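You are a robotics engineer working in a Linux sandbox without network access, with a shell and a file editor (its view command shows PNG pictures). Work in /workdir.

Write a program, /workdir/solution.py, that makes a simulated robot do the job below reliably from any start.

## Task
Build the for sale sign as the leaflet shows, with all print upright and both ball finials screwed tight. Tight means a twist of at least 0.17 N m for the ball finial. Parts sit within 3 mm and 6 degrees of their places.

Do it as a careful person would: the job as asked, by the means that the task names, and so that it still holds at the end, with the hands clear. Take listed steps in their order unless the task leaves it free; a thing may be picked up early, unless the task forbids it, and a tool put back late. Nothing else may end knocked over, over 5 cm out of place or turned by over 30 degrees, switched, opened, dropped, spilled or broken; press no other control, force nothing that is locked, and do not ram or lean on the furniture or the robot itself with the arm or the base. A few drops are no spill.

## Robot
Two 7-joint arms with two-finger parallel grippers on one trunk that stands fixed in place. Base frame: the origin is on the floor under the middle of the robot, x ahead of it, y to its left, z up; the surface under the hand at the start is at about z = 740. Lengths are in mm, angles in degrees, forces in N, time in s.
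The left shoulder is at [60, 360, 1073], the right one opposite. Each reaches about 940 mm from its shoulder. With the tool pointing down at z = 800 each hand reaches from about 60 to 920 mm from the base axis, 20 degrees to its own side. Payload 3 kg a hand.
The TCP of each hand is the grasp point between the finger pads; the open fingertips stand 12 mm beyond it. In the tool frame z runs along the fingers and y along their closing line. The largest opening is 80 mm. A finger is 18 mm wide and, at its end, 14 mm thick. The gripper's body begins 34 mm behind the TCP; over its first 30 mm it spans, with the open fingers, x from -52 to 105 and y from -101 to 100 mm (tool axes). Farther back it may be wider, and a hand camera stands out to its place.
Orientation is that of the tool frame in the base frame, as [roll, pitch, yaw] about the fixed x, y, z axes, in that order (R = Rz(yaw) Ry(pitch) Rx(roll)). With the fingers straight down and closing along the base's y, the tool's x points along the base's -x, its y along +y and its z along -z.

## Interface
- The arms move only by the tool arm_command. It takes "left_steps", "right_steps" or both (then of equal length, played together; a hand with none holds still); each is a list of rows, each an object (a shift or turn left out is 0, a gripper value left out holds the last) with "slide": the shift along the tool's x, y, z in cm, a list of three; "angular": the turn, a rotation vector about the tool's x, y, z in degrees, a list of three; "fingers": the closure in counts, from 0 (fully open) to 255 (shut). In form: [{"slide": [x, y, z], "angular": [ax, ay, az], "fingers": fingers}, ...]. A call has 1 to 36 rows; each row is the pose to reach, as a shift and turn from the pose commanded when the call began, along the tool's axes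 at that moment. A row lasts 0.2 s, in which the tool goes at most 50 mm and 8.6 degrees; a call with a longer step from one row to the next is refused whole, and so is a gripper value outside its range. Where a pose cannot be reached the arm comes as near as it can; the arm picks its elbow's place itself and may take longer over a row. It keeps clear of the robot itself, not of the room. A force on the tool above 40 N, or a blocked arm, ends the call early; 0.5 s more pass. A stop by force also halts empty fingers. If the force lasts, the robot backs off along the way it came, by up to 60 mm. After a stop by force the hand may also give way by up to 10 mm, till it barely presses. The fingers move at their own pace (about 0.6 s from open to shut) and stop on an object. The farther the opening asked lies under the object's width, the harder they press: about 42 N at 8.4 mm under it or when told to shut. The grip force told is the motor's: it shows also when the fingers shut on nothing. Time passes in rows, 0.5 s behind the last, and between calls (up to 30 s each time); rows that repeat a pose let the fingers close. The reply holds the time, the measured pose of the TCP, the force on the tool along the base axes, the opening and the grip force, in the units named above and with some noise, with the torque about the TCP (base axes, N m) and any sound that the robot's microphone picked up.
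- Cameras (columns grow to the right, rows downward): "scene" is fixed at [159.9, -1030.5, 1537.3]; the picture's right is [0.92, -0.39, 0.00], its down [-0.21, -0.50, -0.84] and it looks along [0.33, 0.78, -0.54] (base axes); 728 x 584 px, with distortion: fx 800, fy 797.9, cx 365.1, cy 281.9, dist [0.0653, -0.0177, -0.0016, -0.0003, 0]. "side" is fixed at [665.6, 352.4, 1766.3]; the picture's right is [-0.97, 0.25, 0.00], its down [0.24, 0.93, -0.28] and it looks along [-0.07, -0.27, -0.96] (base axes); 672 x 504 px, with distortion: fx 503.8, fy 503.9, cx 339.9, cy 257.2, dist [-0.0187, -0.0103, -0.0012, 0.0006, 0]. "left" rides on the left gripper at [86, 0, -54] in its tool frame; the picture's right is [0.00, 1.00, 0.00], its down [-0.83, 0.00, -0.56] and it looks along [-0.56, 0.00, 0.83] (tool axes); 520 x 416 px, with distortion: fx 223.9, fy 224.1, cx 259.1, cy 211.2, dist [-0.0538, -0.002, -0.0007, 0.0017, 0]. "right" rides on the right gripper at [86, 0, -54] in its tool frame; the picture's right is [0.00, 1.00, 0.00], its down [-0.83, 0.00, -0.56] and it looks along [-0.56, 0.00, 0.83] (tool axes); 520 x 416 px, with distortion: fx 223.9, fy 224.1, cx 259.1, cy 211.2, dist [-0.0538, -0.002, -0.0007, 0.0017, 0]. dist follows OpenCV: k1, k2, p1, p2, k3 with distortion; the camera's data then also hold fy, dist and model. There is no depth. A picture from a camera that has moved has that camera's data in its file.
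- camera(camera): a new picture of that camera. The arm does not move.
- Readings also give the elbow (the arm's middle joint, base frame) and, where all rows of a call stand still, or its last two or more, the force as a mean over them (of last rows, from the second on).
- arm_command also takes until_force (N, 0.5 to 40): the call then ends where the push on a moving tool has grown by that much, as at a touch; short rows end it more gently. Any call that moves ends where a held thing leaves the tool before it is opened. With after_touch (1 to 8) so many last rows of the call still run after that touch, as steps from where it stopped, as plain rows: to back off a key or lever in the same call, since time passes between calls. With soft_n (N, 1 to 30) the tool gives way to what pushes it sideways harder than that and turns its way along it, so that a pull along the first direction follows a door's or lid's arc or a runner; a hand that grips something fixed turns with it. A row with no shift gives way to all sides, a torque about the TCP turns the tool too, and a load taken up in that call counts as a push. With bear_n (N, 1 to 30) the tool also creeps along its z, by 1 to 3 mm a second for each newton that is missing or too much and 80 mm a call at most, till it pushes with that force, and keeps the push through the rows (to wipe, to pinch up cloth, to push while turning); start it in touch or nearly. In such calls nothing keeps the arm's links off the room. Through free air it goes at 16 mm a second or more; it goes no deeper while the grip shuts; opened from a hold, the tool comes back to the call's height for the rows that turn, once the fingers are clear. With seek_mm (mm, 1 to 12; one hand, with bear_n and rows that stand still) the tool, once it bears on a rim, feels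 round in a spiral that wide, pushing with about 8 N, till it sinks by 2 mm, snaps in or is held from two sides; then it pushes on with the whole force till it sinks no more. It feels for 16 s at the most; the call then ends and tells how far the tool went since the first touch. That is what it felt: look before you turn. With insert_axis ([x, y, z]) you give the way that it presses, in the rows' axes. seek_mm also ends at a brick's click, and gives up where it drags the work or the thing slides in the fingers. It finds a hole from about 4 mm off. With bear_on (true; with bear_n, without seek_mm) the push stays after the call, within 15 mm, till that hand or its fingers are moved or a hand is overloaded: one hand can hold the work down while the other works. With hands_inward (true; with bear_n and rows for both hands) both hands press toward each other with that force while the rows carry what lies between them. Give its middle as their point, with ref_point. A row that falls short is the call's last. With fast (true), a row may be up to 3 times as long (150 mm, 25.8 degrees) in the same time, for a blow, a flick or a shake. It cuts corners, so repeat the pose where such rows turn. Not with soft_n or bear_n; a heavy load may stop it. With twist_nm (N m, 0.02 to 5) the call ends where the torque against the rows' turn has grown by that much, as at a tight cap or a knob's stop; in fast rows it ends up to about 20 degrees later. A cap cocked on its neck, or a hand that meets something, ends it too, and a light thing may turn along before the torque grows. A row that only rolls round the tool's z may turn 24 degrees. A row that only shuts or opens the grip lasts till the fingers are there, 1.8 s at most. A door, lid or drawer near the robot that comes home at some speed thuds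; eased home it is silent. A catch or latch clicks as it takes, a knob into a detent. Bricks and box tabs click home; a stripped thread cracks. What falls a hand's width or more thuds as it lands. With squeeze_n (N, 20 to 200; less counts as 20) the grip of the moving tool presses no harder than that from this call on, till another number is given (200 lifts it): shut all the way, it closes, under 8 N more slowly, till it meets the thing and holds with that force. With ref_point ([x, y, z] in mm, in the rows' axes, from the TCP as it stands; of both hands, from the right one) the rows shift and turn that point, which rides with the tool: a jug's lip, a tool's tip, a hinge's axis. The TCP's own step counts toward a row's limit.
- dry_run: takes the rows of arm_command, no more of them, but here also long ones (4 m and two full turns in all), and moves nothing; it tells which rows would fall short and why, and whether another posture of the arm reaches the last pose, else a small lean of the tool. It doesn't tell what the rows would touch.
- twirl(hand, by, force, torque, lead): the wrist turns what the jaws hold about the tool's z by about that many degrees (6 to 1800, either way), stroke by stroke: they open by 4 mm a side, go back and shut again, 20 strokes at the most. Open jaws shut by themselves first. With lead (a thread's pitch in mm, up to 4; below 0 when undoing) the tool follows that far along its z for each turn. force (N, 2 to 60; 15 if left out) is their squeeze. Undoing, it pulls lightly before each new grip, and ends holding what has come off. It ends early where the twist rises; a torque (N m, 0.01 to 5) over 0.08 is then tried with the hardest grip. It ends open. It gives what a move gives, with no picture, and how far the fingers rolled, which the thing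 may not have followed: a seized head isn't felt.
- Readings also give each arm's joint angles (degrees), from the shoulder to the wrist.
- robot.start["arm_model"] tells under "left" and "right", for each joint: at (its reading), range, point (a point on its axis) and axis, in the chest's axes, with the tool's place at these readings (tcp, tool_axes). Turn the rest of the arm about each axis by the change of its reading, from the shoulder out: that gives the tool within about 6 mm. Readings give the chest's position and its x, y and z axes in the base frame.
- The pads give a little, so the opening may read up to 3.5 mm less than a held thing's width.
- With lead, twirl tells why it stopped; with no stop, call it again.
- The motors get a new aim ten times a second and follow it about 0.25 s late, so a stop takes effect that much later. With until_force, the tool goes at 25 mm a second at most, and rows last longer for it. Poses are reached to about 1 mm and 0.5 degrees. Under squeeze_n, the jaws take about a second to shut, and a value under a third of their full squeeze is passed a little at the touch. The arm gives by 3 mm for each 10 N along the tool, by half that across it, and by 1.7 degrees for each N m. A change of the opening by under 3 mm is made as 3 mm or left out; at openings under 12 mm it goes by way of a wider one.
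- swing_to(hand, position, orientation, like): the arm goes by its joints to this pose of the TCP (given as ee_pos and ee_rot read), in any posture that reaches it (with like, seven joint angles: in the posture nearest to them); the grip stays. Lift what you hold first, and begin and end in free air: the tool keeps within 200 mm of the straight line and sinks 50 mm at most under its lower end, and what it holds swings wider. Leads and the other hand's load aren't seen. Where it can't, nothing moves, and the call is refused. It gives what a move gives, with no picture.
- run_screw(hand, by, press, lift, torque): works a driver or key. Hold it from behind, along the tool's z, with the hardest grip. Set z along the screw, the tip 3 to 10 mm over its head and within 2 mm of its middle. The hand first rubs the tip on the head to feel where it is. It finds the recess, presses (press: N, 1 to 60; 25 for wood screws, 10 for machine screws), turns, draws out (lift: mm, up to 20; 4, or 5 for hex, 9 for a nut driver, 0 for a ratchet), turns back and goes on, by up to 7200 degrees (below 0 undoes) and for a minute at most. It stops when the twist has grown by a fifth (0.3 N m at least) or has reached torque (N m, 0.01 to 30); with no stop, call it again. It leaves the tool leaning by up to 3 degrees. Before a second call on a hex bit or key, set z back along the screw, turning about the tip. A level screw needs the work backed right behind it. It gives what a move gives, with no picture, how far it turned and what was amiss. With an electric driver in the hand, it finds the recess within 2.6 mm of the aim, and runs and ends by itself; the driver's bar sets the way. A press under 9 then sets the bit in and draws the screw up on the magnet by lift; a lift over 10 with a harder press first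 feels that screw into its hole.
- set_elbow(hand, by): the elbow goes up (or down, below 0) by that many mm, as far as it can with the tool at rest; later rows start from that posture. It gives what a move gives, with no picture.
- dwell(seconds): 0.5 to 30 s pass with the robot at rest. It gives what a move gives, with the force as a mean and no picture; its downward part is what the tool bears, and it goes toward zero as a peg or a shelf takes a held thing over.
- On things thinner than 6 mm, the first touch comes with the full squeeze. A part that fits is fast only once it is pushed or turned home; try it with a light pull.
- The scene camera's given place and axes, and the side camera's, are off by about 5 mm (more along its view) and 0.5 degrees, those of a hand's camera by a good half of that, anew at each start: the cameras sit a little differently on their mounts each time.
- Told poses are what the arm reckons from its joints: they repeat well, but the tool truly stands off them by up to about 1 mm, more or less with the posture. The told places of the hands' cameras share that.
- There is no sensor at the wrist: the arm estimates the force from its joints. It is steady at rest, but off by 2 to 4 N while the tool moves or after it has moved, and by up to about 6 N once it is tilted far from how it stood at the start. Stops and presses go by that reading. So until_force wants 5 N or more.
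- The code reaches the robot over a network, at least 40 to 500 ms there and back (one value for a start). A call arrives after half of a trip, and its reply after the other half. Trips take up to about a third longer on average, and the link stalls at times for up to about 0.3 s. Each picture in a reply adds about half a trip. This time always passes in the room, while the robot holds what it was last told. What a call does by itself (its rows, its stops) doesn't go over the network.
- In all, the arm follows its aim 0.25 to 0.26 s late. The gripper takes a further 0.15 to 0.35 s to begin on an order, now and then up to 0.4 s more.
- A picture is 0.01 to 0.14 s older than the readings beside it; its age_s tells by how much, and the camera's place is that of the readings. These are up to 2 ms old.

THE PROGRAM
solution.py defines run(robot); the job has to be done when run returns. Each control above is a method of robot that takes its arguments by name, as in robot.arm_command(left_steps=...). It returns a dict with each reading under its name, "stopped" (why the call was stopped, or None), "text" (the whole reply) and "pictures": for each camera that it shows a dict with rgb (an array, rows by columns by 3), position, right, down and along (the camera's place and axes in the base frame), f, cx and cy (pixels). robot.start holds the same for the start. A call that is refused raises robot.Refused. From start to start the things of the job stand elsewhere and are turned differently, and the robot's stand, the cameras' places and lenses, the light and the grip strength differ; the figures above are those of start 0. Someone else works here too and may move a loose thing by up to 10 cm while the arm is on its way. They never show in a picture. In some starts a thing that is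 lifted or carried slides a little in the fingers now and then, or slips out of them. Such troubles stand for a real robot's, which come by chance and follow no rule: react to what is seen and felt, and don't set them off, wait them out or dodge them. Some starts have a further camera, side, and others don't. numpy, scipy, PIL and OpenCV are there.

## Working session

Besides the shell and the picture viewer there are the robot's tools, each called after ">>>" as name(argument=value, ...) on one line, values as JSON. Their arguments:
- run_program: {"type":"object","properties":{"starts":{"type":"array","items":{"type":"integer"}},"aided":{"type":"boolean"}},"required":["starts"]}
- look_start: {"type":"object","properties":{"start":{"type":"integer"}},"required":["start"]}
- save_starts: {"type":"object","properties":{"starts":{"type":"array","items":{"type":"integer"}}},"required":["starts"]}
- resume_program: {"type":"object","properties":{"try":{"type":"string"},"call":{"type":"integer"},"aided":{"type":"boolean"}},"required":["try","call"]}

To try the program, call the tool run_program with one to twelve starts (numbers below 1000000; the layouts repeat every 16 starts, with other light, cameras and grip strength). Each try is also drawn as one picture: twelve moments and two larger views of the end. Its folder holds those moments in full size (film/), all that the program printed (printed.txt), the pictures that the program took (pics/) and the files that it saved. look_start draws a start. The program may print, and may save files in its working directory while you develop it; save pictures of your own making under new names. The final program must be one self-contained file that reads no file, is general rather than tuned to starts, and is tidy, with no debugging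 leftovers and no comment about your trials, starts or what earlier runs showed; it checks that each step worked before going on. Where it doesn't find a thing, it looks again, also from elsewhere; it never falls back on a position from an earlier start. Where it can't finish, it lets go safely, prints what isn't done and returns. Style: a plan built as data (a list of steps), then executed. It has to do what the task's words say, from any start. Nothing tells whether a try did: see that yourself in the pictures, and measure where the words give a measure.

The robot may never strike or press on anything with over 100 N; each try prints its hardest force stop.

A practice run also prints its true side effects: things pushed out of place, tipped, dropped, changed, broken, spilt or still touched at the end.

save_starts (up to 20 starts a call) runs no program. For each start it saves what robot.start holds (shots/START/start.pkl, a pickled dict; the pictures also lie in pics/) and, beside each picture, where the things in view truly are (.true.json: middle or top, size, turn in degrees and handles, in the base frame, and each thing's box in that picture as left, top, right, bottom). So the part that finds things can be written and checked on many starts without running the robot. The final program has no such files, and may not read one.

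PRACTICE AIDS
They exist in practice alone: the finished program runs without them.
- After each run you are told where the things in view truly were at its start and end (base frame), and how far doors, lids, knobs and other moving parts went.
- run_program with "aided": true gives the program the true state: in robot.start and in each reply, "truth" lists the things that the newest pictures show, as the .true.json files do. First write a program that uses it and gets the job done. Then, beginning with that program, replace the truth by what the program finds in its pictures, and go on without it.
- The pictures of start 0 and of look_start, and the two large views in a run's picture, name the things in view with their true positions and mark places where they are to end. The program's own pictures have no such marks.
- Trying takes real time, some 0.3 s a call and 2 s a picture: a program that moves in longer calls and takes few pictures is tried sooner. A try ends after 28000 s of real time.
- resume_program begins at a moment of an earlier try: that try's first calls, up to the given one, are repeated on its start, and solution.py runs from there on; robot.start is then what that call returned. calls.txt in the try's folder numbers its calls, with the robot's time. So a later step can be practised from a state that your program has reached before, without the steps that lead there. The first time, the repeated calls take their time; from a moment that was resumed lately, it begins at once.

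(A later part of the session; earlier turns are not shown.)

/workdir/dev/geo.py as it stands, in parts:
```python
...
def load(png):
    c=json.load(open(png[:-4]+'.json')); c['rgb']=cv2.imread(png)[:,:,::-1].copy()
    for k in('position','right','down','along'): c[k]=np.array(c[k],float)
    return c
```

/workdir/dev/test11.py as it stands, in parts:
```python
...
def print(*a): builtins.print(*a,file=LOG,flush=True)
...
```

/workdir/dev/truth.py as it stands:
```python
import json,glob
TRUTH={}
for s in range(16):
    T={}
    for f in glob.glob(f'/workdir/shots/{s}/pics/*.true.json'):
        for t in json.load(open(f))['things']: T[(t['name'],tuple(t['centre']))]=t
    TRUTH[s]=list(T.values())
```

```bash
cd /workdir && cat dev/ld.py dev/p1.py dev/meas.py dev/lib1.py dev/lib2.py; cat dev/test11.py | tail -120
```

```text
import sys,pickle,glob,time;sys.path.insert(0,'/workdir/dev')
for f in sorted(glob.glob('/workdir/src/*.py')): exec(compile(open(f).read(),f,'exec'))
from truth import TRUTH
np.set_printoptions(suppress=True,precision=1,linewidth=200)
NAMES={'sign base':'base','phone strip':'strip','for sale panel':'panel','open house plate':'plate','green feature tile':'green tile','teal feature tile':'teal tile','orange feature tile':'orange tile','grooved post':'post','top rail':'rail','card holder':'holder','business card pack':'pack','desk pen':'pen','ball finial':'finial'}
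def true_things(T):
    out=[]
    for t in T:
        if t['name'] not in NAMES: continue
        n=NAMES[t['name']];k=KINDS[n];x,y,z=t['centre']
        if n=='finial' and t['tilt']>45: th=Thing(n,k.resting(turn('z',t['yaw'])@turn('y',90),x,y))
        else:
            foot=TABLE if n in('base','rail','holder','pack') and t['foot_top_z'][0]<742 else t['foot_top_z'][0]
            th=Thing(n,flat(x,y,foot,t['yaw']),{'post':18,'pen':22}.get(n,14 if foot==746 else 0))
        out.append(th)
    g=lambda n:[t for t in out if t.name==n]
    if g('strip') and g('panel'):
        a,b=g('strip')[0].pose[:3,3],g('panel')[0].pose[:3,3];out.append(Thing('rack',flat(*(a-(b-a)/2)[:2],TABLE,yaw_of(g('strip')[0].pose))))
    if g('pen') and g('post'): out.append(Thing('stand',flat(*g('pen')[0].pose[:2,3],TABLE,yaw_of(g('post')[0].pose))))
    return out
def chains_of(L):
    st=pickle.load(open(f'/workdir/shots/{L}/start.pkl','rb'));return {s:Chain(st,s) for s in('left','right')}
exec(open('/workdir/dev/ld.py').read())
def tilt(T): return int(np.degrees(np.arccos(min(1,-T[2,2]))))
def sim(P,verbose=True):
    out=[]
    for P.done,step in enumerate(PLAN):
        P.todo=[p for p in P.todo if not p.fitted]
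        room(P,P.base.pose,out)
        t0=time.time()
        if isinstance(step,Screw):
            side,r=P.upright_reach(part,P.base.pose@pose(step.seat),21);out.append(f'scr {side[0]}{r.cost:.0f}');continue
        part,leg=P.choose(step);s=step.part[:6]
        for k in range(3):
            if not leg: s+=' NONE';break
            G=inv(leg.pick.part)@leg.pick.tool
            s+=f' {leg.side[0]}{leg.cost:.0f}'
            if verbose: s+=f' w{leg.width:.0f} at{G[:3,3]} t{tilt(leg.pick.tool)}>{tilt(leg.place.tool)} cam{int(leg.place.tool[2,0]*10)} slide{(leg.place.tool@inv(G))[2,3]-leg.place.part[2,3]:.0f} ({leg.pick.cost:.0f},{leg.place.cost:.0f}) {time.time()-t0:.1f}s'
            if leg.final: break
            part.pose,part.depth=leg.place.part,0;leg=P.route(part,P.seat(step))
        part.pose=P.seat(step).poses[0];part.fitted=True;out.append(s)
    return out
def room(P,at,out,keep=NO_BOXES):
    for part in list(P.todo):
        for k in range(3):
            later,seat=P.outlook(part,at)
            leg=cheapest(P.detours(part,P.picks(part),later,seat,keep)) if P.ease(part)<(AWKWARD if P.done<2 and not len(keep) else 60) else None
            if leg: out.append(f'clear {part.name} {leg.side[0]}{leg.cost:.0f}({leg.pick.cost:.0f})');part.pose,part.depth=leg.place.part,0;P.todo.remove(part);break
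            leg=P.fetch(part)
            if not leg or leg.cost>30: break
            out.append(f'fetch {leg.cost:.0f}');part.pose=leg.place.part
def prepare(P):
    t0=time.time();goal,hauls=Siting(P).best();out=[f'site {time.time()-t0:.0f}s']
    P.todo=P.hemmed_in(goal)
    if hauls:
        keep=P.sweep(goal);P.todo+=[p for p in P.loose() if p not in P.todo and clearance(p.boxes()[None],keep,20.)[0]<15]
        room(P,goal,out,keep)
        out.append(f'DRAG {(goal-P.base.pose)[:2,3]} {wrapped(yaw_of(goal)-yaw_of(P.base.pose)):.0f}');P.base.pose=goal
    return out
if __name__=='__main__':
  for L in map(int,sys.argv[2:]):
    P=Planner(chains_of(L),true_things(TRUTH[L]),np.zeros((0,4,4)));t0=time.time()
    v=sys.argv[1]=='v';print(L,('\n' if v else '|').join(prepare(P)+sim(P,v)),round(time.time()-t0),flush=True)
import numpy as np, cv2, pickle
from scipy.spatial.transform import Rotation as Rot
from scipy.optimize import least_squares
from scipy.ndimage import map_coordinates, gaussian_filter
def camera(c,m):
    R=np.array([c['right'],c['down'],c['along']],float); U,_,Vt=np.linalg.svd(R);R=U@Vt
    return np.array(c['position'])+R.T@m[3:], Rot.from_rotvec(np.radians(m[:3])).as_matrix()@R
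def proj(c,m,P):
    o,R=camera(c,m);q=(P-o)@R.T;x=q[:,0]/q[:,2];y=q[:,1]/q[:,2];k1,k2,p1,p2,k3=c['dist'];r2=x*x+y*y;g=1+k1*r2+k2*r2*r2
    return np.c_[c['f']*(x*g+2*p1*x*y+p2*(r2+2*x*x))+c['cx'],c['fy']*(y*g+p1*(r2+2*y*y)+2*p2*x*y)+c['cy']]
def rect(cx,cy,w,h,z,n=14,e=.12):
    t=np.linspace(-.5+e,.5-e,n);P=[];T=[]
    for s in(-.5,.5):
        P+=[np.c_[cx+t*w,np.full(n,cy+s*h),np.full(n,z)],np.c_[np.full(n,cx+s*w),cy+t*h,np.full(n,z)]];T+=[np.tile([1.,0,0],(n,1)),np.tile([0,1.,0],(n,1))]
    return np.vstack(P),np.vstack(T)
def grip_mask(c):
    m=np.zeros(c['rgb'].shape[:2],np.uint8)
    cv2.fillPoly(m,[np.array([(30,380),(55,340),(135,268),(182,268),(182,335),(125,380),(130,390),(390,390),(338,335),(338,268),(385,268),(465,340),(490,370),(520,365),(520,416),(0,416),(0,370)])],1);return m
def search(c,uv,n,rng,gam=1.0):
    if 'g' not in c: c['g']=(c['rgb']/255.)**gam;c['m']=grip_mask(c)
    s=np.arange(-rng-1,rng+1.01,.25);X=uv[:,None,:]+n[:,None,:]*s[None,:,None]
    pr=np.stack([map_coordinates(c['g'][...,k],[X[...,1],X[...,0]],order=3,mode='nearest') for k in range(3)],-1)
    g=np.linalg.norm(pr[:,4:]-pr[:,:-4],axis=2);s=s[2:-2];i=np.clip(g.argmax(1),1,g.shape[1]-2);r=np.arange(len(g))
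    a,b,d=g[r,i-1],g[r,i],g[r,i+1];off=s[i]+.25*np.clip(.5*(a-d)/(a-2*b+d-1e-9),-1,1)
    h,w=c['m'].shape;ok=(uv[:,0]>4)&(uv[:,0]<w-5)&(uv[:,1]>4)&(uv[:,1]<h-5)
    ok&=c['m'][np.clip(uv[:,1],0,h-1).astype(int),np.clip(uv[:,0],0,w-1).astype(int)]==0
    return off,b,ok&(abs(off)<rng)
def rectify(c,m,org,ex,ey,w,h,res):
    u,v=np.meshgrid(np.arange(-w/2,w/2,res),np.arange(h/2,-h/2,-res));P=org+u.reshape(-1,1)*ex+v.reshape(-1,1)*ey
    uv=proj(c,m,P).reshape(*u.shape,2).astype(np.float32);return cv2.remap(c['rgb'],uv[...,0],uv[...,1],cv2.INTER_CUBIC)
"""Builds the for sale sign of the leaflet with two arms and their hand cameras.

Lengths are in mm and angles in degrees. A pose is a 4 x 4 matrix.
"""
import itertools
from collections import namedtuple

import cv2
import numpy as np
from scipy import ndimage
from scipy.spatial.transform import Rotation

UP = np.array([0.0, 0.0, 1.0])
TABLE = 740.0


class Trouble(Exception):
    """A step did not work out."""


# ---------------------------------------------------------------- poses

def turn(axis, angle):
    """Rotation matrices about x, y or z for an angle or an array of angles."""
    angle = np.radians(angle)
    k = "xyz".index(axis)
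    i, j = (k + 1) % 3, (k + 2) % 3
    rot = np.zeros(np.shape(angle) + (3, 3))
    rot[..., k, k] = 1
    rot[..., i, i] = rot[..., j, j] = np.cos(angle)
    rot[..., j, i] = np.sin(angle)
    rot[..., i, j] = -np.sin(angle)
    return rot


def pose(at=(0, 0, 0), rot=np.eye(3)):
    at = np.asarray(at, float)
    out = np.zeros(np.broadcast_shapes(at.shape[:-1], rot.shape[:-2]) + (4, 4))
    out[..., :3, :3], out[..., :3, 3], out[..., 3, 3] = rot, at, 1
    return out


def flat(x, y, z, yaw=0.0):
    return pose((x, y, z), turn("z", yaw))


def moved(frame, shift):
    return pose(shift) @ frame


def carry(frame, points):
    return np.asarray(points, float) @ frame[:3, :3].T + frame[:3, 3]


def rotvec(rot):
    return Rotation.from_matrix(rot).as_rotvec(degrees=True)


def spun(vector):
    return Rotation.from_rotvec(vector, degrees=True).as_matrix()


def yaw_of(frame):
    return np.degrees(np.arctan2(frame[1, 0], frame[0, 0]))


def wrapped(angle):
    return (angle + 180.0) % 360.0 - 180.0


def unit(vector):
    return vector / np.maximum(np.linalg.norm(vector, axis=-1, keepdims=True), 1e-9)


def between(a, b, part):
    """The pose that lies this part of the way from a to b."""
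    rot = a[:3, :3] @ spun(part * rotvec(a[:3, :3].T @ b[:3, :3]))
    return pose(a[:3, 3] + part * (b[:3, 3] - a[:3, 3]), rot)


def apart(a, b):
    """Distance and angle between two poses."""
    return np.linalg.norm(a[:3, 3] - b[:3, 3]), np.linalg.norm(rotvec(a[:3, :3].T @ b[:3, :3]))


def pointing(yaw, lean=0.0):
    """Tool pointing down, camera looking along yaw, the fingers leaning that way by lean."""
    return turn("z", yaw) @ turn("y", 180.0 - np.asarray(lean, float))


inv = np.linalg.inv


# ---------------------------------------------------------------- kinematics

UPPER_ARM = np.array([82.5, 0.0, 316.0])
FOREARM = np.array([-82.5, 0.0, 384.0])
WRIST = np.array([-88.0, 0.0, 207.1])
STRAIGHT_ELBOW = 26.76


class Chain:
    """Forward and closed-form inverse kinematics of one arm, in its joint readings."""

    def __init__(self, start, side):
        model = start["arm_model"][side]
        self.shoulder = np.array(start["chest position"]) + model["point"][0]
        way = np.sign(model["axis"][0][2])
        self.sign = np.array([way, 1, way, 1, way, 1, way])
        self.low, self.high = np.array(model["range"], float).T

    def frames(self, joints):
        """Poses of the elbow, the forearm's end, the wrist and the tool."""
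        q = np.moveaxis(np.asarray(joints) * self.sign, -1, 0)
        upper = turn("z", q[0]) @ turn("y", q[1]) @ turn("z", q[2])
        lower = upper @ turn("y", q[3])
        fore = lower @ turn("z", q[4])
        wrist = fore @ turn("y", q[5])
        elbow_at = self.shoulder + upper @ UPPER_ARM
        wrist_at = elbow_at + lower @ FOREARM
        tool = pose(wrist_at + wrist @ WRIST, wrist @ turn("z", q[6]))
        return pose(elbow_at, lower), pose(wrist_at, fore), pose(wrist_at, wrist), tool

    def slack(self, tools):
        """How many mm of stretch the arm has to spare at these tool poses."""
        way = tools[..., :3, 3] - WRIST[2] * tools[..., :3, 2] - self.shoulder
        along = (way * tools[..., :3, 2]).sum(-1)
        across = np.sqrt(np.maximum((way * way).sum(-1) - along ** 2, 0)) + WRIST[0]
        return np.linalg.norm(UPPER_ARM) + np.linalg.norm(FOREARM) - np.hypot(along, across)

    def solve(self, tools, near=None):
        """The easiest posture for each tool pose and its strain (inf where there is none)."""
        rolls = np.arange(self.low[6] + 4, self.high[6] - 3, 3.0)
        back = turn("z", -rolls * self.sign[6])
        offset = np.einsum("nij,kj->nki", tools[:, :3, :3], back @ WRIST)
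        way = tools[:, None, :3, 3] - offset - self.shoulder
        a, b = np.linalg.norm(UPPER_ARM), np.linalg.norm(FOREARM)
        bend = ((way * way).sum(-1) - a * a - b * b) / (2 * a * b)
        n, k = np.nonzero(abs(bend) < 1)
        q4 = STRAIGHT_ELBOW + np.degrees(np.arccos(bend[n, k]))
        wrist = tools[n, :3, :3] @ back[k]
        seen = np.einsum("nji,nj->ni", wrist, way[n, k])
        span = turn("y", -q4) @ UPPER_ARM + FOREARM
        ok = abs(seen[:, 1]) < abs(span[:, 0])
        n, k, q4, wrist, seen, span = (np.concatenate([v[ok]] * 2) for v in (n, k, q4, wrist, seen, span))
        q5 = np.degrees(np.arcsin(-seen[:, 1] / span[:, 0]))
        q5[len(n) // 2:] = wrapped(180 - q5[len(n) // 2:])
        q6 = np.arctan2(span[:, 0] * np.cos(np.radians(q5)), span[:, 2]) - np.arctan2(seen[:, 0], seen[:, 2])
        q6 = wrapped(np.degrees(q6) - 70) + 70
        upper = wrist @ turn("y", -q6) @ turn("z", -q5) @ turn("y", -q4)
        lean = np.where(upper[:, 0, 2] < 0, -1.0, 1.0)
        q1 = np.degrees(np.arctan2(lean * upper[:, 1, 2], lean * upper[:, 0, 2]))
        q2 = lean * np.degrees(np.arccos(np.clip(upper[:, 2, 2], -1, 1)))
        q3 = np.degrees(np.arctan2(lean * upper[:, 2, 1], -lean * upper[:, 2, 0]))
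        q = np.stack([q1, q2, q3, q4, q5, q6, rolls[k] * self.sign[6]], -1) * self.sign
        room = np.minimum(q - self.low, self.high - q)
        swivel = np.degrees(np.arcsin(np.clip(upper[:, 2, 1], -1, 1)))
        strain = (swivel / 35) ** 2 + (q3 / 90) ** 2 + (q5 / 110) ** 2 + (np.maximum(0, 28 - room) ** 2).sum(1) / 150
        strain += (np.maximum(0, 50 - q4) / 12) ** 2
        strain[room.min(1) < 4] = np.inf
        rank = strain if near is None else strain * 0.2 + (((q - near[n]) / 15) ** 2).sum(1)
        order = np.argsort(-rank)
        joints, strains = np.zeros((len(tools), 7)), np.full(len(tools), np.inf)
        joints[n[order]], strains[n[order]] = q[order], strain[order]
        return joints, strains


import pickle
class Arm:
    def __init__(s,robot,side):
        s.robot=robot;s.side=side;s.chain=Chain(robot.start,side);s.take(robot.start);s.aim=s.at.copy()
    def take(s,r):
        s.r=r;s.at=pose(r[s.side+'_ee_pos'],Rotation.from_euler('xyz',r[s.side+'_ee_rot'],degrees=True).as_matrix())
        s.f=np.array(r[s.side+'_wrist_force']);s.o=r[s.side+'_opening'];s.q=np.array(r[s.side+'_joint angles'])
    def rows(s,P,f=None,**kw):
        rows=[]
        for T in P:
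            D=inv(s.aim)@T;d={'slide':(D[:3,3]/10).tolist(),'angular':rotvec(D[:3,:3]).tolist()}
            if f is not None:d['fingers']=f
            rows.append(d)
        r=s.robot.arm_command(**{s.side+'_steps':rows},**kw);s.take(r);s.aim=P[-1].copy()
        if r['stopped'] or any('reach' in k for k in r): print('STOP',r['stopped'],[(k,r[k]) for k in r if 'reach' in k]);s.aim=s.at.copy()
        return r
    def go(s,T,step=40,hold=0,**kw):
        d,a=apart(s.aim,T);n=max(1,int(np.ceil(max(d/step,a/8))))
        return s.rows([between(s.aim,T,k/n) for k in range(1,n+1)]+[T]*hold,**kw)
    def swing(s,T):
        q,st=s.chain.solve(T[None])
        if not np.isfinite(st[0]): print('no ik');return None
        try: r=s.robot.swing_to(hand=s.side,position=T[:3,3].tolist(),orientation=Rotation.from_matrix(T[:3,:3]).as_euler('xyz',degrees=True).tolist(),like=q[0].tolist())
        except s.robot.Refused as e: print('refused',e);return None
        s.take(r);s.aim=T.copy();s.like=q[0]
        return r
    def look(s,tag=''):
        r=s.robot.camera(camera=s.side);c=r['pictures'][s.side];c.update(tool=s.at,side=s.side,tag=tag,opening=s.o,q=s.q,truth=r.get('truth'));return c
"""Builds the for sale sign of the leaflet with two arms and their hand cameras.

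Lengths are in mm and angles in degrees. A pose is a 4 x 4 matrix.
"""
import itertools
from collections import namedtuple

import cv2
import numpy as np
from scipy import ndimage
from scipy.spatial.transform import Rotation

UP = np.array([0.0, 0.0, 1.0])
TABLE = 740.0


class Trouble(Exception):
    """A step did not work out."""


# ---------------------------------------------------------------- poses

def turn(axis, angle):
    """Rotation matrices about x, y or z for an angle or an array of angles."""
    angle = np.radians(angle)
    k = "xyz".index(axis)
    i, j = (k + 1) % 3, (k + 2) % 3
    rot = np.zeros(np.shape(angle) + (3, 3))
    rot[..., k, k] = 1
    rot[..., i, i] = rot[..., j, j] = np.cos(angle)
    rot[..., j, i] = np.sin(angle)
    rot[..., i, j] = -np.sin(angle)
< truncated lines 321-371 >
...turn np.linalg.norm(a[:3, 3] - b[:3, 3]), np.linalg.norm(rotvec(a[:3, :3].T @ b[:3, :3]))


def pointing(yaw, lean=0.0):
    """Tool pointing down, camera looking along yaw, the fingers leaning that way by lean."""
    return turn("z", yaw) @ turn("y", 180.0 - np.asarray(lean, float))


inv = np.linalg.inv


# ---------------------------------------------------------------- kinematics

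UPPER_ARM = np.array([82.5, 0.0, 316.0])
FOREARM = np.array([-82.5, 0.0, 384.0])
WRIST = np.array([-88.0, 0.0, 207.1])
STRAIGHT_ELBOW = 26.76


class Chain:
    """Forward and closed-form inverse kinematics of one arm, in its joint readings."""

    def __init__(self, start, side):
        model = start["arm_model"][side]
        self.shoulder = np.array(start["chest position"]) + model["point"][0]
        way = np.sign(model["axis"][0][2])
        self.sign = np.array([way, 1, way, 1, way, 1, way])
        self.low, self.high = np.array(model["range"], float).T

    def frames(self, joints):
        """Poses of the elbow, the forearm's end, the wrist and the tool."""
        q = np.moveaxis(np.asarray(joints) * self.sign, -1, 0)
        upper = turn("z", q[0]) @ turn("y", q[1]) @ turn("z", q[2])
        lower = upper @ turn("y", q[3])
        fore = lower @ turn("z", q[4])
        wrist = fore @ turn("y", q[5])
        elbow_at = self.shoulder + upper @ UPPER_ARM
        wrist_at = elbow_at + lower @ FOREARM
        tool = pose(wrist_at + wrist @ WRIST, wrist @ turn("z", q[6]))
        return pose(elbow_at, lower), pose(wrist_at, fore), pose(wrist_at, wrist), tool

    def slack(self, tools):
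        """How many mm of stretch the arm has to spare at these tool poses."""
        way = tools[..., :3, 3] - WRIST[2] * tools[..., :3, 2] - self.shoulder
        along = (way * tools[..., :3, 2]).sum(-1)
        across = np.sqrt(np.maximum((way * way).sum(-1) - along ** 2, 0)) + WRIST[0]
        return np.linalg.norm(UPPER_ARM) + np.linalg.norm(FOREARM) - np.hypot(along, across)

    def solve(self, tools, near=None):
        """The easiest posture for each tool pose and its strain (inf where there is none)."""
        rolls = np.arange(self.low[6] + 4, self.high[6] - 3, 3.0)
        back = turn("z", -rolls * self.sign[6])
        offset = np.einsum("nij,kj->nki", tools[:, :3, :3], back @ WRIST)
        way = tools[:, None, :3, 3] - offset - self.shoulder
        a, b = np.linalg.norm(UPPER_ARM), np.linalg.norm(FOREARM)
        bend = ((way * way).sum(-1) - a * a - b * b) / (2 * a * b)
        n, k = np.nonzero(abs(bend) < 1)
        q4 = STRAIGHT_ELBOW + np.degrees(np.arccos(bend[n, k]))
        wrist = tools[n, :3, :3] @ back[k]
        seen = np.einsum("nji,nj->ni", wrist, way[n, k])
        span = turn("y", -q4) @ UPPER_ARM + FOREARM
        ok = abs(seen[:, 1]) < abs(span[:, 0])
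        n, k, q4, wrist, seen, span = (np.concatenate([v[ok]] * 2) for v in (n, k, q4, wrist, seen, span))
        q5 = np.degrees(np.arcsin(-seen[:, 1] / span[:, 0]))
        q5[len(n) // 2:] = wrapped(180 - q5[len(n) // 2:])
        q6 = np.arctan2(span[:, 0] * np.cos(np.radians(q5)), span[:, 2]) - np.arctan2(seen[:, 0], seen[:, 2])
        q6 = wrapped(np.degrees(q6) - 70) + 70
        upper = wrist @ turn("y", -q6) @ turn("z", -q5) @ turn("y", -q4)
        lean = np.where(upper[:, 0, 2] < 0, -1.0, 1.0)
        q1 = np.degrees(np.arctan2(lean * upper[:, 1, 2], lean * upper[:, 0, 2]))
        q2 = lean * np.degrees(np.arccos(np.clip(upper[:, 2, 2], -1, 1)))
        q3 = np.degrees(np.arctan2(lean * upper[:, 2, 1], -lean * upper[:, 2, 0]))
        q = np.stack([q1, q2, q3, q4, q5, q6, rolls[k] * self.sign[6]], -1) * self.sign
        room = np.minimum(q - self.low, self.high - q)
        swivel = np.degrees(np.arcsin(np.clip(upper[:, 2, 1], -1, 1)))
        strain = (swivel / 35) ** 2 + (q3 / 90) ** 2 + (q5 / 110) ** 2 + (np.maximum(0, 28 - room) ** 2).sum(1) / 150
        strain += (np.maximum(0, 50 - q4) / 12) ** 2
        strain[room.min(1) < 4] = np.inf
        rank = strain if near is None else strain * 0.2 + (((q - near[n]) / 15) ** 2).sum(1)
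        order = np.argsort(-rank)
        joints, strains = np.zeros((len(tools), 7)), np.full(len(tools), np.inf)
        joints[n[order]], strains[n[order]] = q[order], strain[order]
        return joints, strains


import pickle
class Arm:
    def __init__(s,robot,side):
        s.robot=robot;s.side=side;s.chain=Chain({'arm_model':{k:{'point':[[60,360*g,0]],'axis':[[0,0,-g]],'range':[[-164.0, 164.0], [-99.0, 99.0], [-164.0, 164.0], [6.0, 174.0], [-164.0, 164.0], [-33.0, 179.0], [-209.0, 119.0]]} for k,g in(('left',1),('right',-1))},'chest position':[0,0,1073.2]},side);s.take(robot.start);s.aim=s.at.copy()
    def take(s,r):
        s.r=r;s.at=pose(r[s.side+'_ee_pos'],Rotation.from_euler('xyz',r[s.side+'_ee_rot'],degrees=True).as_matrix())
        s.f=np.array(r[s.side+'_wrist_force']);s.o=r[s.side+'_opening'];s.q=np.array(r[s.side+'_joint angles'])
    def rows(s,P,f=None,**kw):
        rows=[]
        for T in P:
            D=inv(s.aim)@T;d={'slide':(D[:3,3]/10).tolist(),'angular':rotvec(D[:3,:3]).tolist()}
            if f is not None:d['fingers']=f
            rows.append(d)
        r=s.robot.arm_command(**{s.side+'_steps':rows},**kw);s.take(r);s.aim=P[-1].copy()
        if r['stopped'] or any('reach' in k for k in r): print('STOP',r['stopped'],[(k,r[k]) for k in r if 'reach' in k]);s.aim=s.at.copy()
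        return r
    def go(s,T,step=40,hold=0,**kw):
        d,a=apart(s.aim,T);n=max(1,int(np.ceil(max(d/step,a/8))))
        return s.rows([between(s.aim,T,k/n) for k in range(1,n+1)]+[T]*hold,**kw)
    def swing(s,T):
        q,st=s.chain.solve(T[None])
        if not np.isfinite(st[0]): print('no ik');return None
        try: r=s.robot.swing_to(hand=s.side,position=T[:3,3].tolist(),orientation=Rotation.from_matrix(T[:3,:3]).as_euler('xyz',degrees=True).tolist(),like=q[0].tolist())
        except s.robot.Refused as e: print('refused',e);return None
        s.take(r);s.aim=T.copy();s.like=q[0]
        return r
    def look(s,tag=''):
        r=s.robot.camera(camera=s.side);c=r['pictures'][s.side];c.update(tool=s.at,side=s.side,tag=tag,opening=s.o,q=s.q,truth=r.get('truth'));return c
np.set_printoptions(suppress=True,linewidth=200,precision=1)
B=flat(637.06,-2.15,740,-89.48)
def brief(r):
    skip=('left_','right_','chest','time','left joints','right joints')
    return ' | '.join(l for l in r['text'].split('\n') if not l.startswith(skip))
def show(a,tag,ref=None):
    print(tag,round(a.r['time'],1),'err',(a.at-(a.aim if ref is None else ref))[:3,3],'rot',np.round(rotvec(a.at[:3,:3]@(a.aim if ref is None else ref)[:3,:3].T),1),'z',a.at[2,3],'F',a.f,'o',a.o,brief(a.r))
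def cnt(mm): return int(round(255*(1-mm/80)))
def grip(a,mm,**kw): return a.rows([a.aim],f=cnt(mm),**kw)
import builtins
LOG=open('log.txt','w')
def print(*a): builtins.print(*a,file=LOG,flush=True)
def brief(r):
    skip=('left_','right_','chest','time','left joints','right joints','stops so far')
    return ' | '.join(l[:250] for l in r['text'].split('\n') if not l.startswith(skip))
def pick(a,part,T,op,lift,tag):
    a.swing(moved(T,[0,0,max(100,1020-T[2,3])]));grip(a,op);a.go(moved(T,[0,0,20]));a.go(T,step=8);grip(a,0);show(a,tag+' shut')
    G=inv(part)@a.at
    a.go(moved(T,[0,0,25]),step=8);a.go(moved(T,[0,0,lift]));show(a,tag+' lifted');return G
def seek(a,mm=3,n=8):
    r=a.rows([a.aim]*2,bear_n=n,seek_mm=mm,insert_axis=(-a.aim[2,:3]).tolist());a.aim=a.at.copy();return r
def put(a,P,depth,tag,op,low=0,off=(0,0)):
    a.swing(moved(P,[0,0,max(depth+25,1000-P[2,3])]));a.go(moved(P,[*off,depth+4]));a.look()
    for k in range(3):
        a.go(moved(a.aim,[0,0,P[2,3]+low-(0 if low else 3)-a.aim[2,3]]),step=5,until_force=6);show(a,tag+' touch',P)
        if a.at[2,3]-P[2,3]<low+2: break
        seek(a);show(a,tag+' seek',P)
    if op: grip(a,op);show(a,tag+' open',P);a.go(moved(a.aim,[0,0,max(60,1000-a.aim[2,3])]))
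        strain[room.min(1) < 4] = np.inf
        rank = strain if near is None else strain * 0.2 + (((q - near[n]) / 15) ** 2).sum(1)
        order = np.argsort(-rank)
        joints, strains = np.zeros((len(tools), 7)), np.full(len(tools), np.inf)
        joints[n[order]], strains[n[order]] = q[order], strain[order]
        return joints, strains


import pickle
class Arm:
    def __init__(s,robot,side):
        s.robot=robot;s.side=side;s.chain=Chain({'arm_model':{k:{'point':[[60,360*g,0]],'axis':[[0,0,-g]],'range':[[-164.0, 164.0], [-99.0, 99.0], [-164.0, 164.0], [6.0, 174.0], [-164.0, 164.0], [-33.0, 179.0], [-209.0, 119.0]]} for k,g in(('left',1),('right',-1))},'chest position':[0,0,1073.2]},side);s.take(robot.start);s.aim=s.at.copy()
    def take(s,r):
        s.r=r;s.at=pose(r[s.side+'_ee_pos'],Rotation.from_euler('xyz',r[s.side+'_ee_rot'],degrees=True).as_matrix())
        s.f=np.array(r[s.side+'_wrist_force']);s.o=r[s.side+'_opening'];s.q=np.array(r[s.side+'_joint angles'])
    def rows(s,P,f=None,**kw):
        rows=[]
        for T in P:
            D=inv(s.aim)@T;d={'slide':(D[:3,3]/10).tolist(),'angular':rotvec(D[:3,:3]).tolist()}
            if f is not None:d['fingers']=f
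            rows.append(d)
        r=s.robot.arm_command(**{s.side+'_steps':rows},**kw);s.take(r);s.aim=P[-1].copy()
        if r['stopped'] or any('reach' in k for k in r): print('STOP',r['stopped'],[(k,r[k]) for k in r if 'reach' in k]);s.aim=s.at.copy()
        return r
    def go(s,T,step=40,hold=0,**kw):
        d,a=apart(s.aim,T);n=max(1,int(np.ceil(max(d/step,a/8))))
        return s.rows([between(s.aim,T,k/n) for k in range(1,n+1)]+[T]*hold,**kw)
    def swing(s,T):
        q,st=s.chain.solve(T[None])
        if not np.isfinite(st[0]): print('no ik');return None
        try: r=s.robot.swing_to(hand=s.side,position=T[:3,3].tolist(),orientation=Rotation.from_matrix(T[:3,:3]).as_euler('xyz',degrees=True).tolist(),like=q[0].tolist())
        except s.robot.Refused as e: print('refused',e);return None
        s.take(r);s.aim=T.copy();s.like=q[0]
        return r
    def look(s,tag=''):
        r=s.robot.camera(camera=s.side);c=r['pictures'][s.side];c.update(tool=s.at,side=s.side,tag=tag,opening=s.o,q=s.q,truth=r.get('truth'));return c
np.set_printoptions(suppress=True,linewidth=200,precision=1)
B=flat(637.06,-2.15,740,-89.48)
def brief(r):
    skip=('left_','right_','chest','time','left joints','right joints')
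    return ' | '.join(l for l in r['text'].split('\n') if not l.startswith(skip))
def show(a,tag,ref=None):
    print(tag,round(a.r['time'],1),'err',(a.at-(a.aim if ref is None else ref))[:3,3],'rot',np.round(rotvec(a.at[:3,:3]@(a.aim if ref is None else ref)[:3,:3].T),1),'z',a.at[2,3],'F',a.f,'o',a.o,brief(a.r))
def cnt(mm): return int(round(255*(1-mm/80)))
def grip(a,mm,**kw): return a.rows([a.aim],f=cnt(mm),**kw)
import builtins
LOG=open('log.txt','w')
def print(*a): builtins.print(*a,file=LOG,flush=True)
def brief(r):
    skip=('left_','right_','chest','time','left joints','right joints','stops so far')
    return ' | '.join(l[:250] for l in r['text'].split('\n') if not l.startswith(skip))
def pick(a,part,T,op,lift,tag):
    a.swing(moved(T,[0,0,max(100,1020-T[2,3])]));grip(a,op);a.go(moved(T,[0,0,20]));a.go(T,step=8);grip(a,0);show(a,tag+' shut')
    G=inv(part)@a.at
    a.go(moved(T,[0,0,25]),step=8);a.go(moved(T,[0,0,lift]));show(a,tag+' lifted');return G
def seek(a,mm=3,n=8):
    r=a.rows([a.aim]*2,bear_n=n,seek_mm=mm,insert_axis=(-a.aim[2,:3]).tolist());a.aim=a.at.copy();return r
def put(a,P,depth,tag,op,low=0,off=(0,0)):
    a.swing(moved(P,[0,0,max(depth+25,1000-P[2,3])]));a.go(moved(P,[*off,depth+4]));a.look()
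    for k in range(3):
        a.go(moved(a.aim,[0,0,P[2,3]+low-(0 if low else 3)-a.aim[2,3]]),step=5,until_force=6);show(a,tag+' touch',P)
        if a.at[2,3]-P[2,3]<low+2: break
        seek(a);show(a,tag+' seek',P)
    if op: grip(a,op);show(a,tag+' open',P);a.go(moved(a.aim,[0,0,max(60,1000-a.aim[2,3])]))
def both(robot,L,R,PL,PR,**kw):
    def rows(a,P):
        return [{'slide':((inv(a.aim)@T)[:3,3]/10).tolist(),'angular':rotvec((inv(a.aim)@T)[:3,:3]).tolist()} for T in P]
    r=robot.arm_command(left_steps=rows(L,PL),right_steps=rows(R,PR),**kw)
    for a,P in((L,PL),(R,PR)): a.take(r);a.aim=a.at.copy() if r['stopped'] else P[-1];show(a,'both')
def drag(robot):
    L=Arm(robot,'left');R=Arm(robot,'right')
    L.swing(pose([380,520,1100],pointing(0)))
    B=flat(654,-118,740,-89)
    GL=pose([-88,40,160],pointing(0,-25));GR=pose([88,40,160],pointing(180,-25))
    GL=pose([-88,40,160],pointing(0,0)@turn('z',0));
    GL=pose([-88,40,160],pointing(180,0))
    GL=pose([-88,40,160],pointing(0,25));GR=pose([88,40,160],pointing(180,25))
    GL=pose([-88,40,160],turn('y',0)@pointing(180,-25));GR=pose([88,40,160],pointing(0,-25))
    for a,G in((L,GL),(R,GR)):
        print(a.side,(B@G)[:3,2],(B@G)[:3,0])
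        a.swing(moved(B@G,[0,0,80]));grip(a,40);a.go(B@G,step=15);grip(a,0);show(a,'rod')
    B2=flat(620,-30,740,-55)
    P=[between(B,B2,k/30) for k in range(1,31)]
    both(robot,L,R,[p@GL for p in P],[p@GR for p in P])
    for a in(L,R): grip(a,40)
    for a in(L,R): a.go(moved(a.aim,[0,0,80]))
def run(robot):
    base=[t for t in robot.start['truth'] if t['name']=='sign base'][0]
    if base['centre'][1]<-100: return drag(robot)
    L=Arm(robot,'left');R=Arm(robot,'right')
    PL=pose([380,520,1100],pointing(0));PR=pose([380,-520,1100],pointing(0))
    L.swing(PL)
    for (x,y),s in (((775.5,-229.3),88),((767.5,-348),-88)):
        part=flat(x,y,750,-94);G=pick(R,part,part@pose([0,0,123],pointing(90)),40,180,'post')
        put(R,B@flat(s,40,15.5)@G,158.5,'post',40)
    R.swing(PR)
    RK=flat(688,335,740,-91)
    part=RK@flat(0,30,6);G=pick(L,part,part@pose([-75,0,27],pointing(0,50)),20,180,'strip');L.look()
    spot=flat(500,300,740,-90)
    put(L,spot@G,0,'strip table',20)
    G=pick(L,spot,spot@pose([10,0,27],pointing(180,-20)),20,180,'strip2');L.look()
    put(L,B@flat(0,40,24)@G,125,'strip',20,low=45);L.look()
    part=RK@flat(0,90,6);G=pick(L,part,part@pose([0,0,87],pointing(0,0)),20,180,'panel')
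    put(L,B@flat(0,40,56)@G,93,'panel',20);L.look()
    for x0,x1 in((60,-128),(-60,-78),(0,-28)):
        part=RK@flat(x0,-90,6)
        T=part@pose([0,0,48],pointing(-90,0))
        L.swing(moved(T,[0,0,200]));grip(L,48);L.go(moved(T,[0,0,20]));L.look();L.go(T,step=8);grip(L,0);show(L,'tile shut');G=inv(part)@L.at
        L.go(moved(T,[0,0,25]),step=8);L.go(moved(T,[0,0,200]))
        put(L,B@flat(x1,-40,10)@G,14,'tile',46)
    L.swing(PL)
    part=flat(777,-77,740,16-180)
    G=pick(R,part,part@pose([40,0,30],pointing(180,45)),40,200,'holder')
    put(R,B@flat(58,-40,10)@G,14,'holder',40)
    part=flat(642,-411,740,-8-180)
    G=pick(R,part,part@pose([36,0,44],pointing(180,45)),40,200,'pack')
    put(R,B@flat(58,-40,15)@G,35,'pack',30)
    part=flat(771.5,-288.6,746,-94)
    G=pick(R,part,part@pose([0,0,114],pointing(0,0)),30,200,'pen')
    put(R,B@flat(138,-40,4)@G@pose(rot=turn('z',-90)),20,'pen',30)
```

View /workdir/start0/pics/000_scene.png

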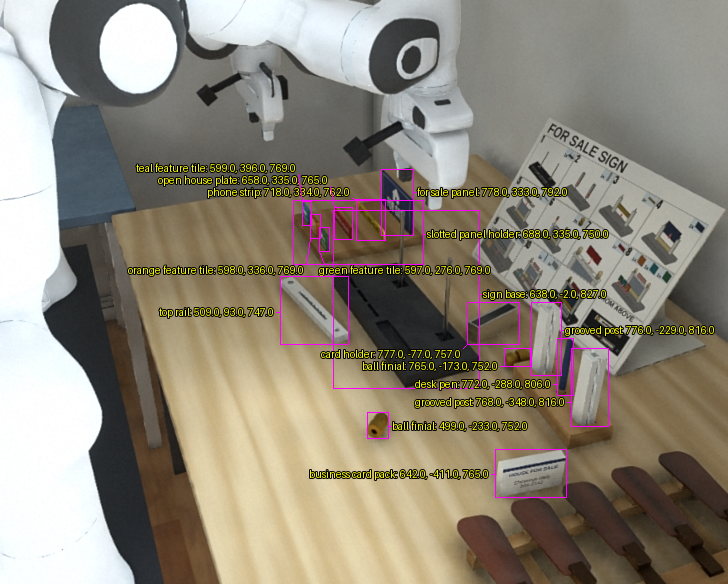

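```bash
cd /workdir && cat > dev/sheet2.py <<'EOF'
import sys,pickle,cv2,numpy as np
def sheet(ims,cols,path):
    h,w=ims[0].shape[:2]
    while len(ims)%cols: ims.append(np.zeros_like(ims[0]))
    cv2.imwrite(path,cv2.cvtColor(np.vstack([np.hstack(ims[i:i+cols]) for i in range(0,len(ims),cols)]),cv2.COLOR_RGB2BGR))
if __name__=='__main__':
    S=pickle.load(open(sys.argv[1],'rb'));print(len(S),[(c['tag'],c['side']) for c in S],S[0].keys())
    sheet([c['rgb'] for c in S[:9]],3,'/workdir/tmp/s.png')
EOF
python3 dev/sheet2.py runs/007_start2/survey.pkl; python3 -c "
import sys;sys.path.insert(0,'dev')
from truth import TRUTH
for t in TRUTH[2]: print(t)
"
```

```text
14 [('survey', 'right'), ('survey', 'right'), ('survey', 'right'), ('survey', 'right'), ('base', 'right'), ('base', 'right'), ('base', 'right'), ('survey', 'left'), ('survey', 'left'), ('survey', 'left'), ('survey', 'left'), ('base', 'left'), ('base', 'left'), ('base', 'left')] dict_keys(['position', 'right', 'down', 'along', 'f', 'cx', 'cy', 'fy', 'dist', 'model', 'age_s', 'rgb', 'tool', 'side', 'tag', 'opening', 'q', 'truth'])
{'name': 'sign base', 'centre': [622.0, -79.0, 827.0], 'size': [320.0, 130.0, 174.0], 'yaw': -91.0, 'tilt': 0, 'foot_top_z': [740.0, 914.0], 'box': [-40, 105, 200, 254]}
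{'name': 'phone strip', 'centre': [708.0, 208.0, 762.0], 'size': [160.0, 4.0, 32.0], 'yaw': -97.0, 'tilt': 0, 'foot_top_z': [746.0, 778.0], 'box': [225, 199, 323, 218]}
{'name': 'for sale panel', 'centre': [767.0, 201.0, 792.0], 'size': [160.0, 4.0, 92.0], 'yaw': -97.0, 'tilt': 0, 'foot_top_z': [746.0, 838.0], 'box': [219, 228, 322, 270]}
{'name': 'open house plate', 'centre': [648.0, 216.0, 765.0], 'size': [100.0, 4.0, 38.0], 'yaw': -97.0, 'tilt': 0, 'foot_top_z': [746.0, 784.0], 'box': [247, 167, 316, 185]}
{'name': 'green feature tile', 'centre': [581.0, 164.0, 769.0], 'size': [42.0, 6.0, 46.0], 'yaw': -97.0, 'tilt': 0, 'foot_top_z': [746.0, 792.0], 'box': [227, 124, 262, 139]}
{'name': 'teal feature tile', 'centre': [596.0, 283.0, 769.0], 'size': [42.0, 6.0, 46.0], 'yaw': -97.0, 'tilt': 0, 'foot_top_z': [746.0, 792.0], 'box': [314, 135, 352, 151]}
{'name': 'orange feature tile', 'centre': [589.0, 223.0, 769.0], 'size': [42.0, 6.0, 46.0], 'yaw': -97.0, 'tilt': 0, 'foot_top_z': [746.0, 792.0], 'box': [273, 130, 307, 145]}
{'name': 'grooved post', 'centre': [737.0, -290.0, 816.0], 'size': [24.0, 24.0, 133.0], 'yaw': -82.0, 'tilt': 0, 'foot_top_z': [750.0, 883.0], 'box': [-53, 215, 21, 276]}
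{'name': 'grooved post', 'centre': [754.0, -409.0, 816.0], 'size': [24.0, 24.0, 133.0], 'yaw': -82.0, 'tilt': 0, 'foot_top_z': [750.0, 883.0], 'box': [-54, 221, -24, 258]}
{'name': 'top rail', 'centre': [450.0, -85.0, 747.0], 'size': [212.0, 26.0, 14.0], 'yaw': -94.0, 'tilt': 0, 'foot_top_z': [740.0, 754.0], 'box': [-30, -7, 131, 63]}
{'name': 'card holder', 'centre': [453.0, -296.0, 757.0], 'size': [99.0, 24.0, 34.0], 'yaw': 108.0, 'tilt': 0, 'foot_top_z': [740.0, 774.0]}
{'name': 'business card pack', 'centre': [752.0, 6.0, 765.0], 'size': [89.0, 15.0, 51.0], 'yaw': -132.0, 'tilt': 0, 'foot_top_z': [740.0, 791.0], 'box': [129, 204, 188, 252]}
{'name': 'desk pen', 'centre': [746.0, -350.0, 806.0], 'size': [11.0, 11.0, 120.0], 'yaw': -82.0, 'tilt': 0, 'foot_top_z': [746.0, 866.0], 'box': [-53, 243, -35, 262]}
{'name': 'ball finial', 'centre': [351.0, -347.0, 752.0], 'size': [24.0, 24.0, 39.0], 'yaw': -130.0, 'tilt': 92, 'foot_top_z': [739.0, 765.0]}
{'name': 'ball finial', 'centre': [567.0, -443.0, 752.0], 'size': [24.0, 24.0, 39.0], 'yaw': -134.0, 'tilt': 92, 'foot_top_z': [739.0, 765.0]}
{'name': 'slotted panel holder', 'centre': [678.0, 212.0, 750.0], 'size': [185.0, 220.0, 20.0], 'yaw': -97.0, 'tilt': 0, 'foot_top_z': [740.0, 760.0], 'box': [218, 108, 356, 245]}
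```

View /workdir/tmp/s.png

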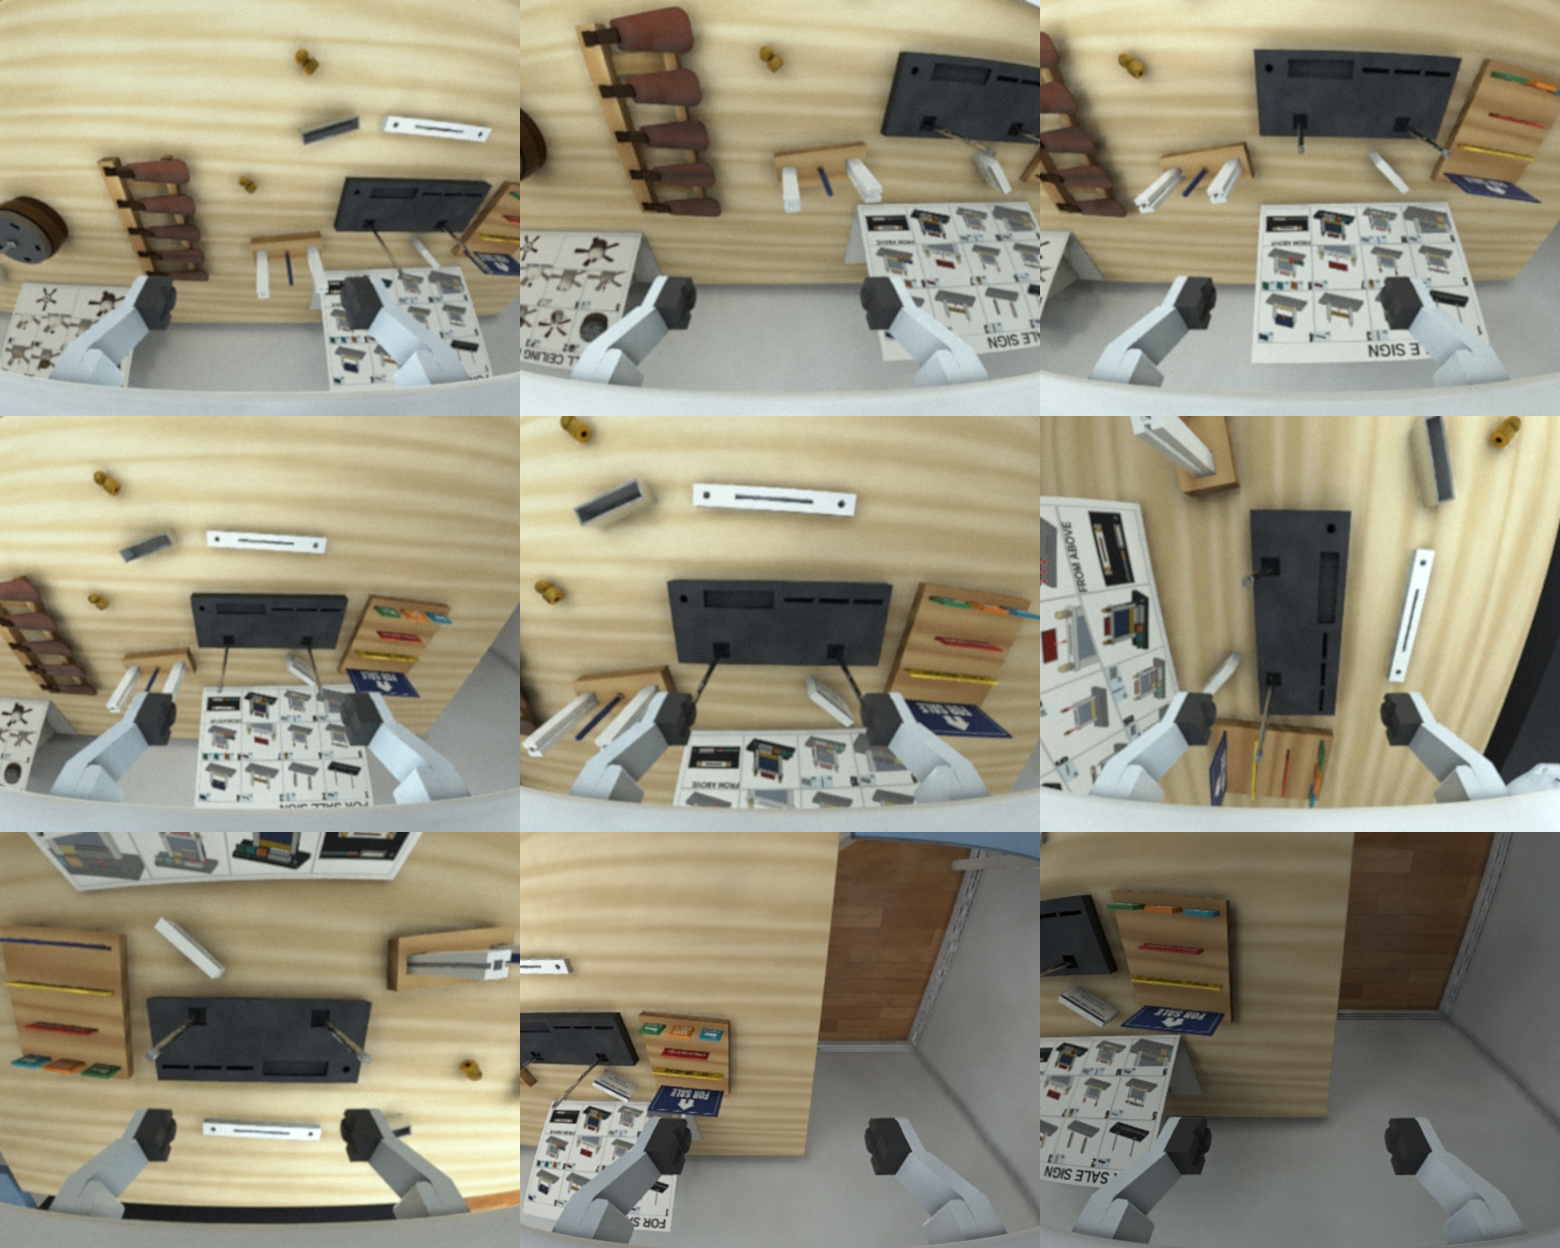

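```bash
cd /workdir && python3 -c "
import sys,pickle;sys.path.insert(0,'dev')
from sheet2 import *
ims=[]
for L in (4,5,7,8,10,13,14):
    S=pickle.load(open(f'runs/007_start{L}/survey.pkl','rb'))
    S=[c for c in S if c['tag']=='survey']
    ims.append(S[2]['rgb'])
for L in (4,10):
    S=pickle.load(open(f'runs/007_start{L}/survey.pkl','rb'))
    S=[c for c in S if c['tag']=='survey']
    ims.append(S[6]['rgb'])
sheet(ims,3,'tmp/s.png')
"; ls shots/0 shots/0/pics runs/011_start0 runs/011_start0/pics
```

```text
runs/011_start0:
calls.txt
film
film.png
log.txt
pics
printed.txt
solution.py

runs/011_start0/pics:
000_left.json
000_left.png
000_right.json
000_right.png
000_scene.json
000_scene.png
000_side.json
000_side.png
013_right.json
013_right.png
030_right.json
030_right.png
046_left.json
046_left.png
050_left.json
050_left.png
071_left.json
071_left.png
074_left.json
074_left.png
079_left.json
079_left.png
091_left.json
091_left.png
096_left.json
096_left.png
100_left.json
100_left.png
108_left.json
108_left.png
119_left.json
119_left.png
127_left.json
127_left.png
142_left.json
142_left.png
150_left.json
150_left.png
172_right.json
172_right.png
186_right.json
186_right.png
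200_right.json
200_right.png

shots/0:
pics
start.pkl

shots/0/pics:
000_left.json
000_left.png
000_left.true.json
000_right.json
000_right.png
000_right.true.json
000_scene.json
000_scene.png
000_scene.true.json
000_side.json
000_side.png
000_side.true.json
```

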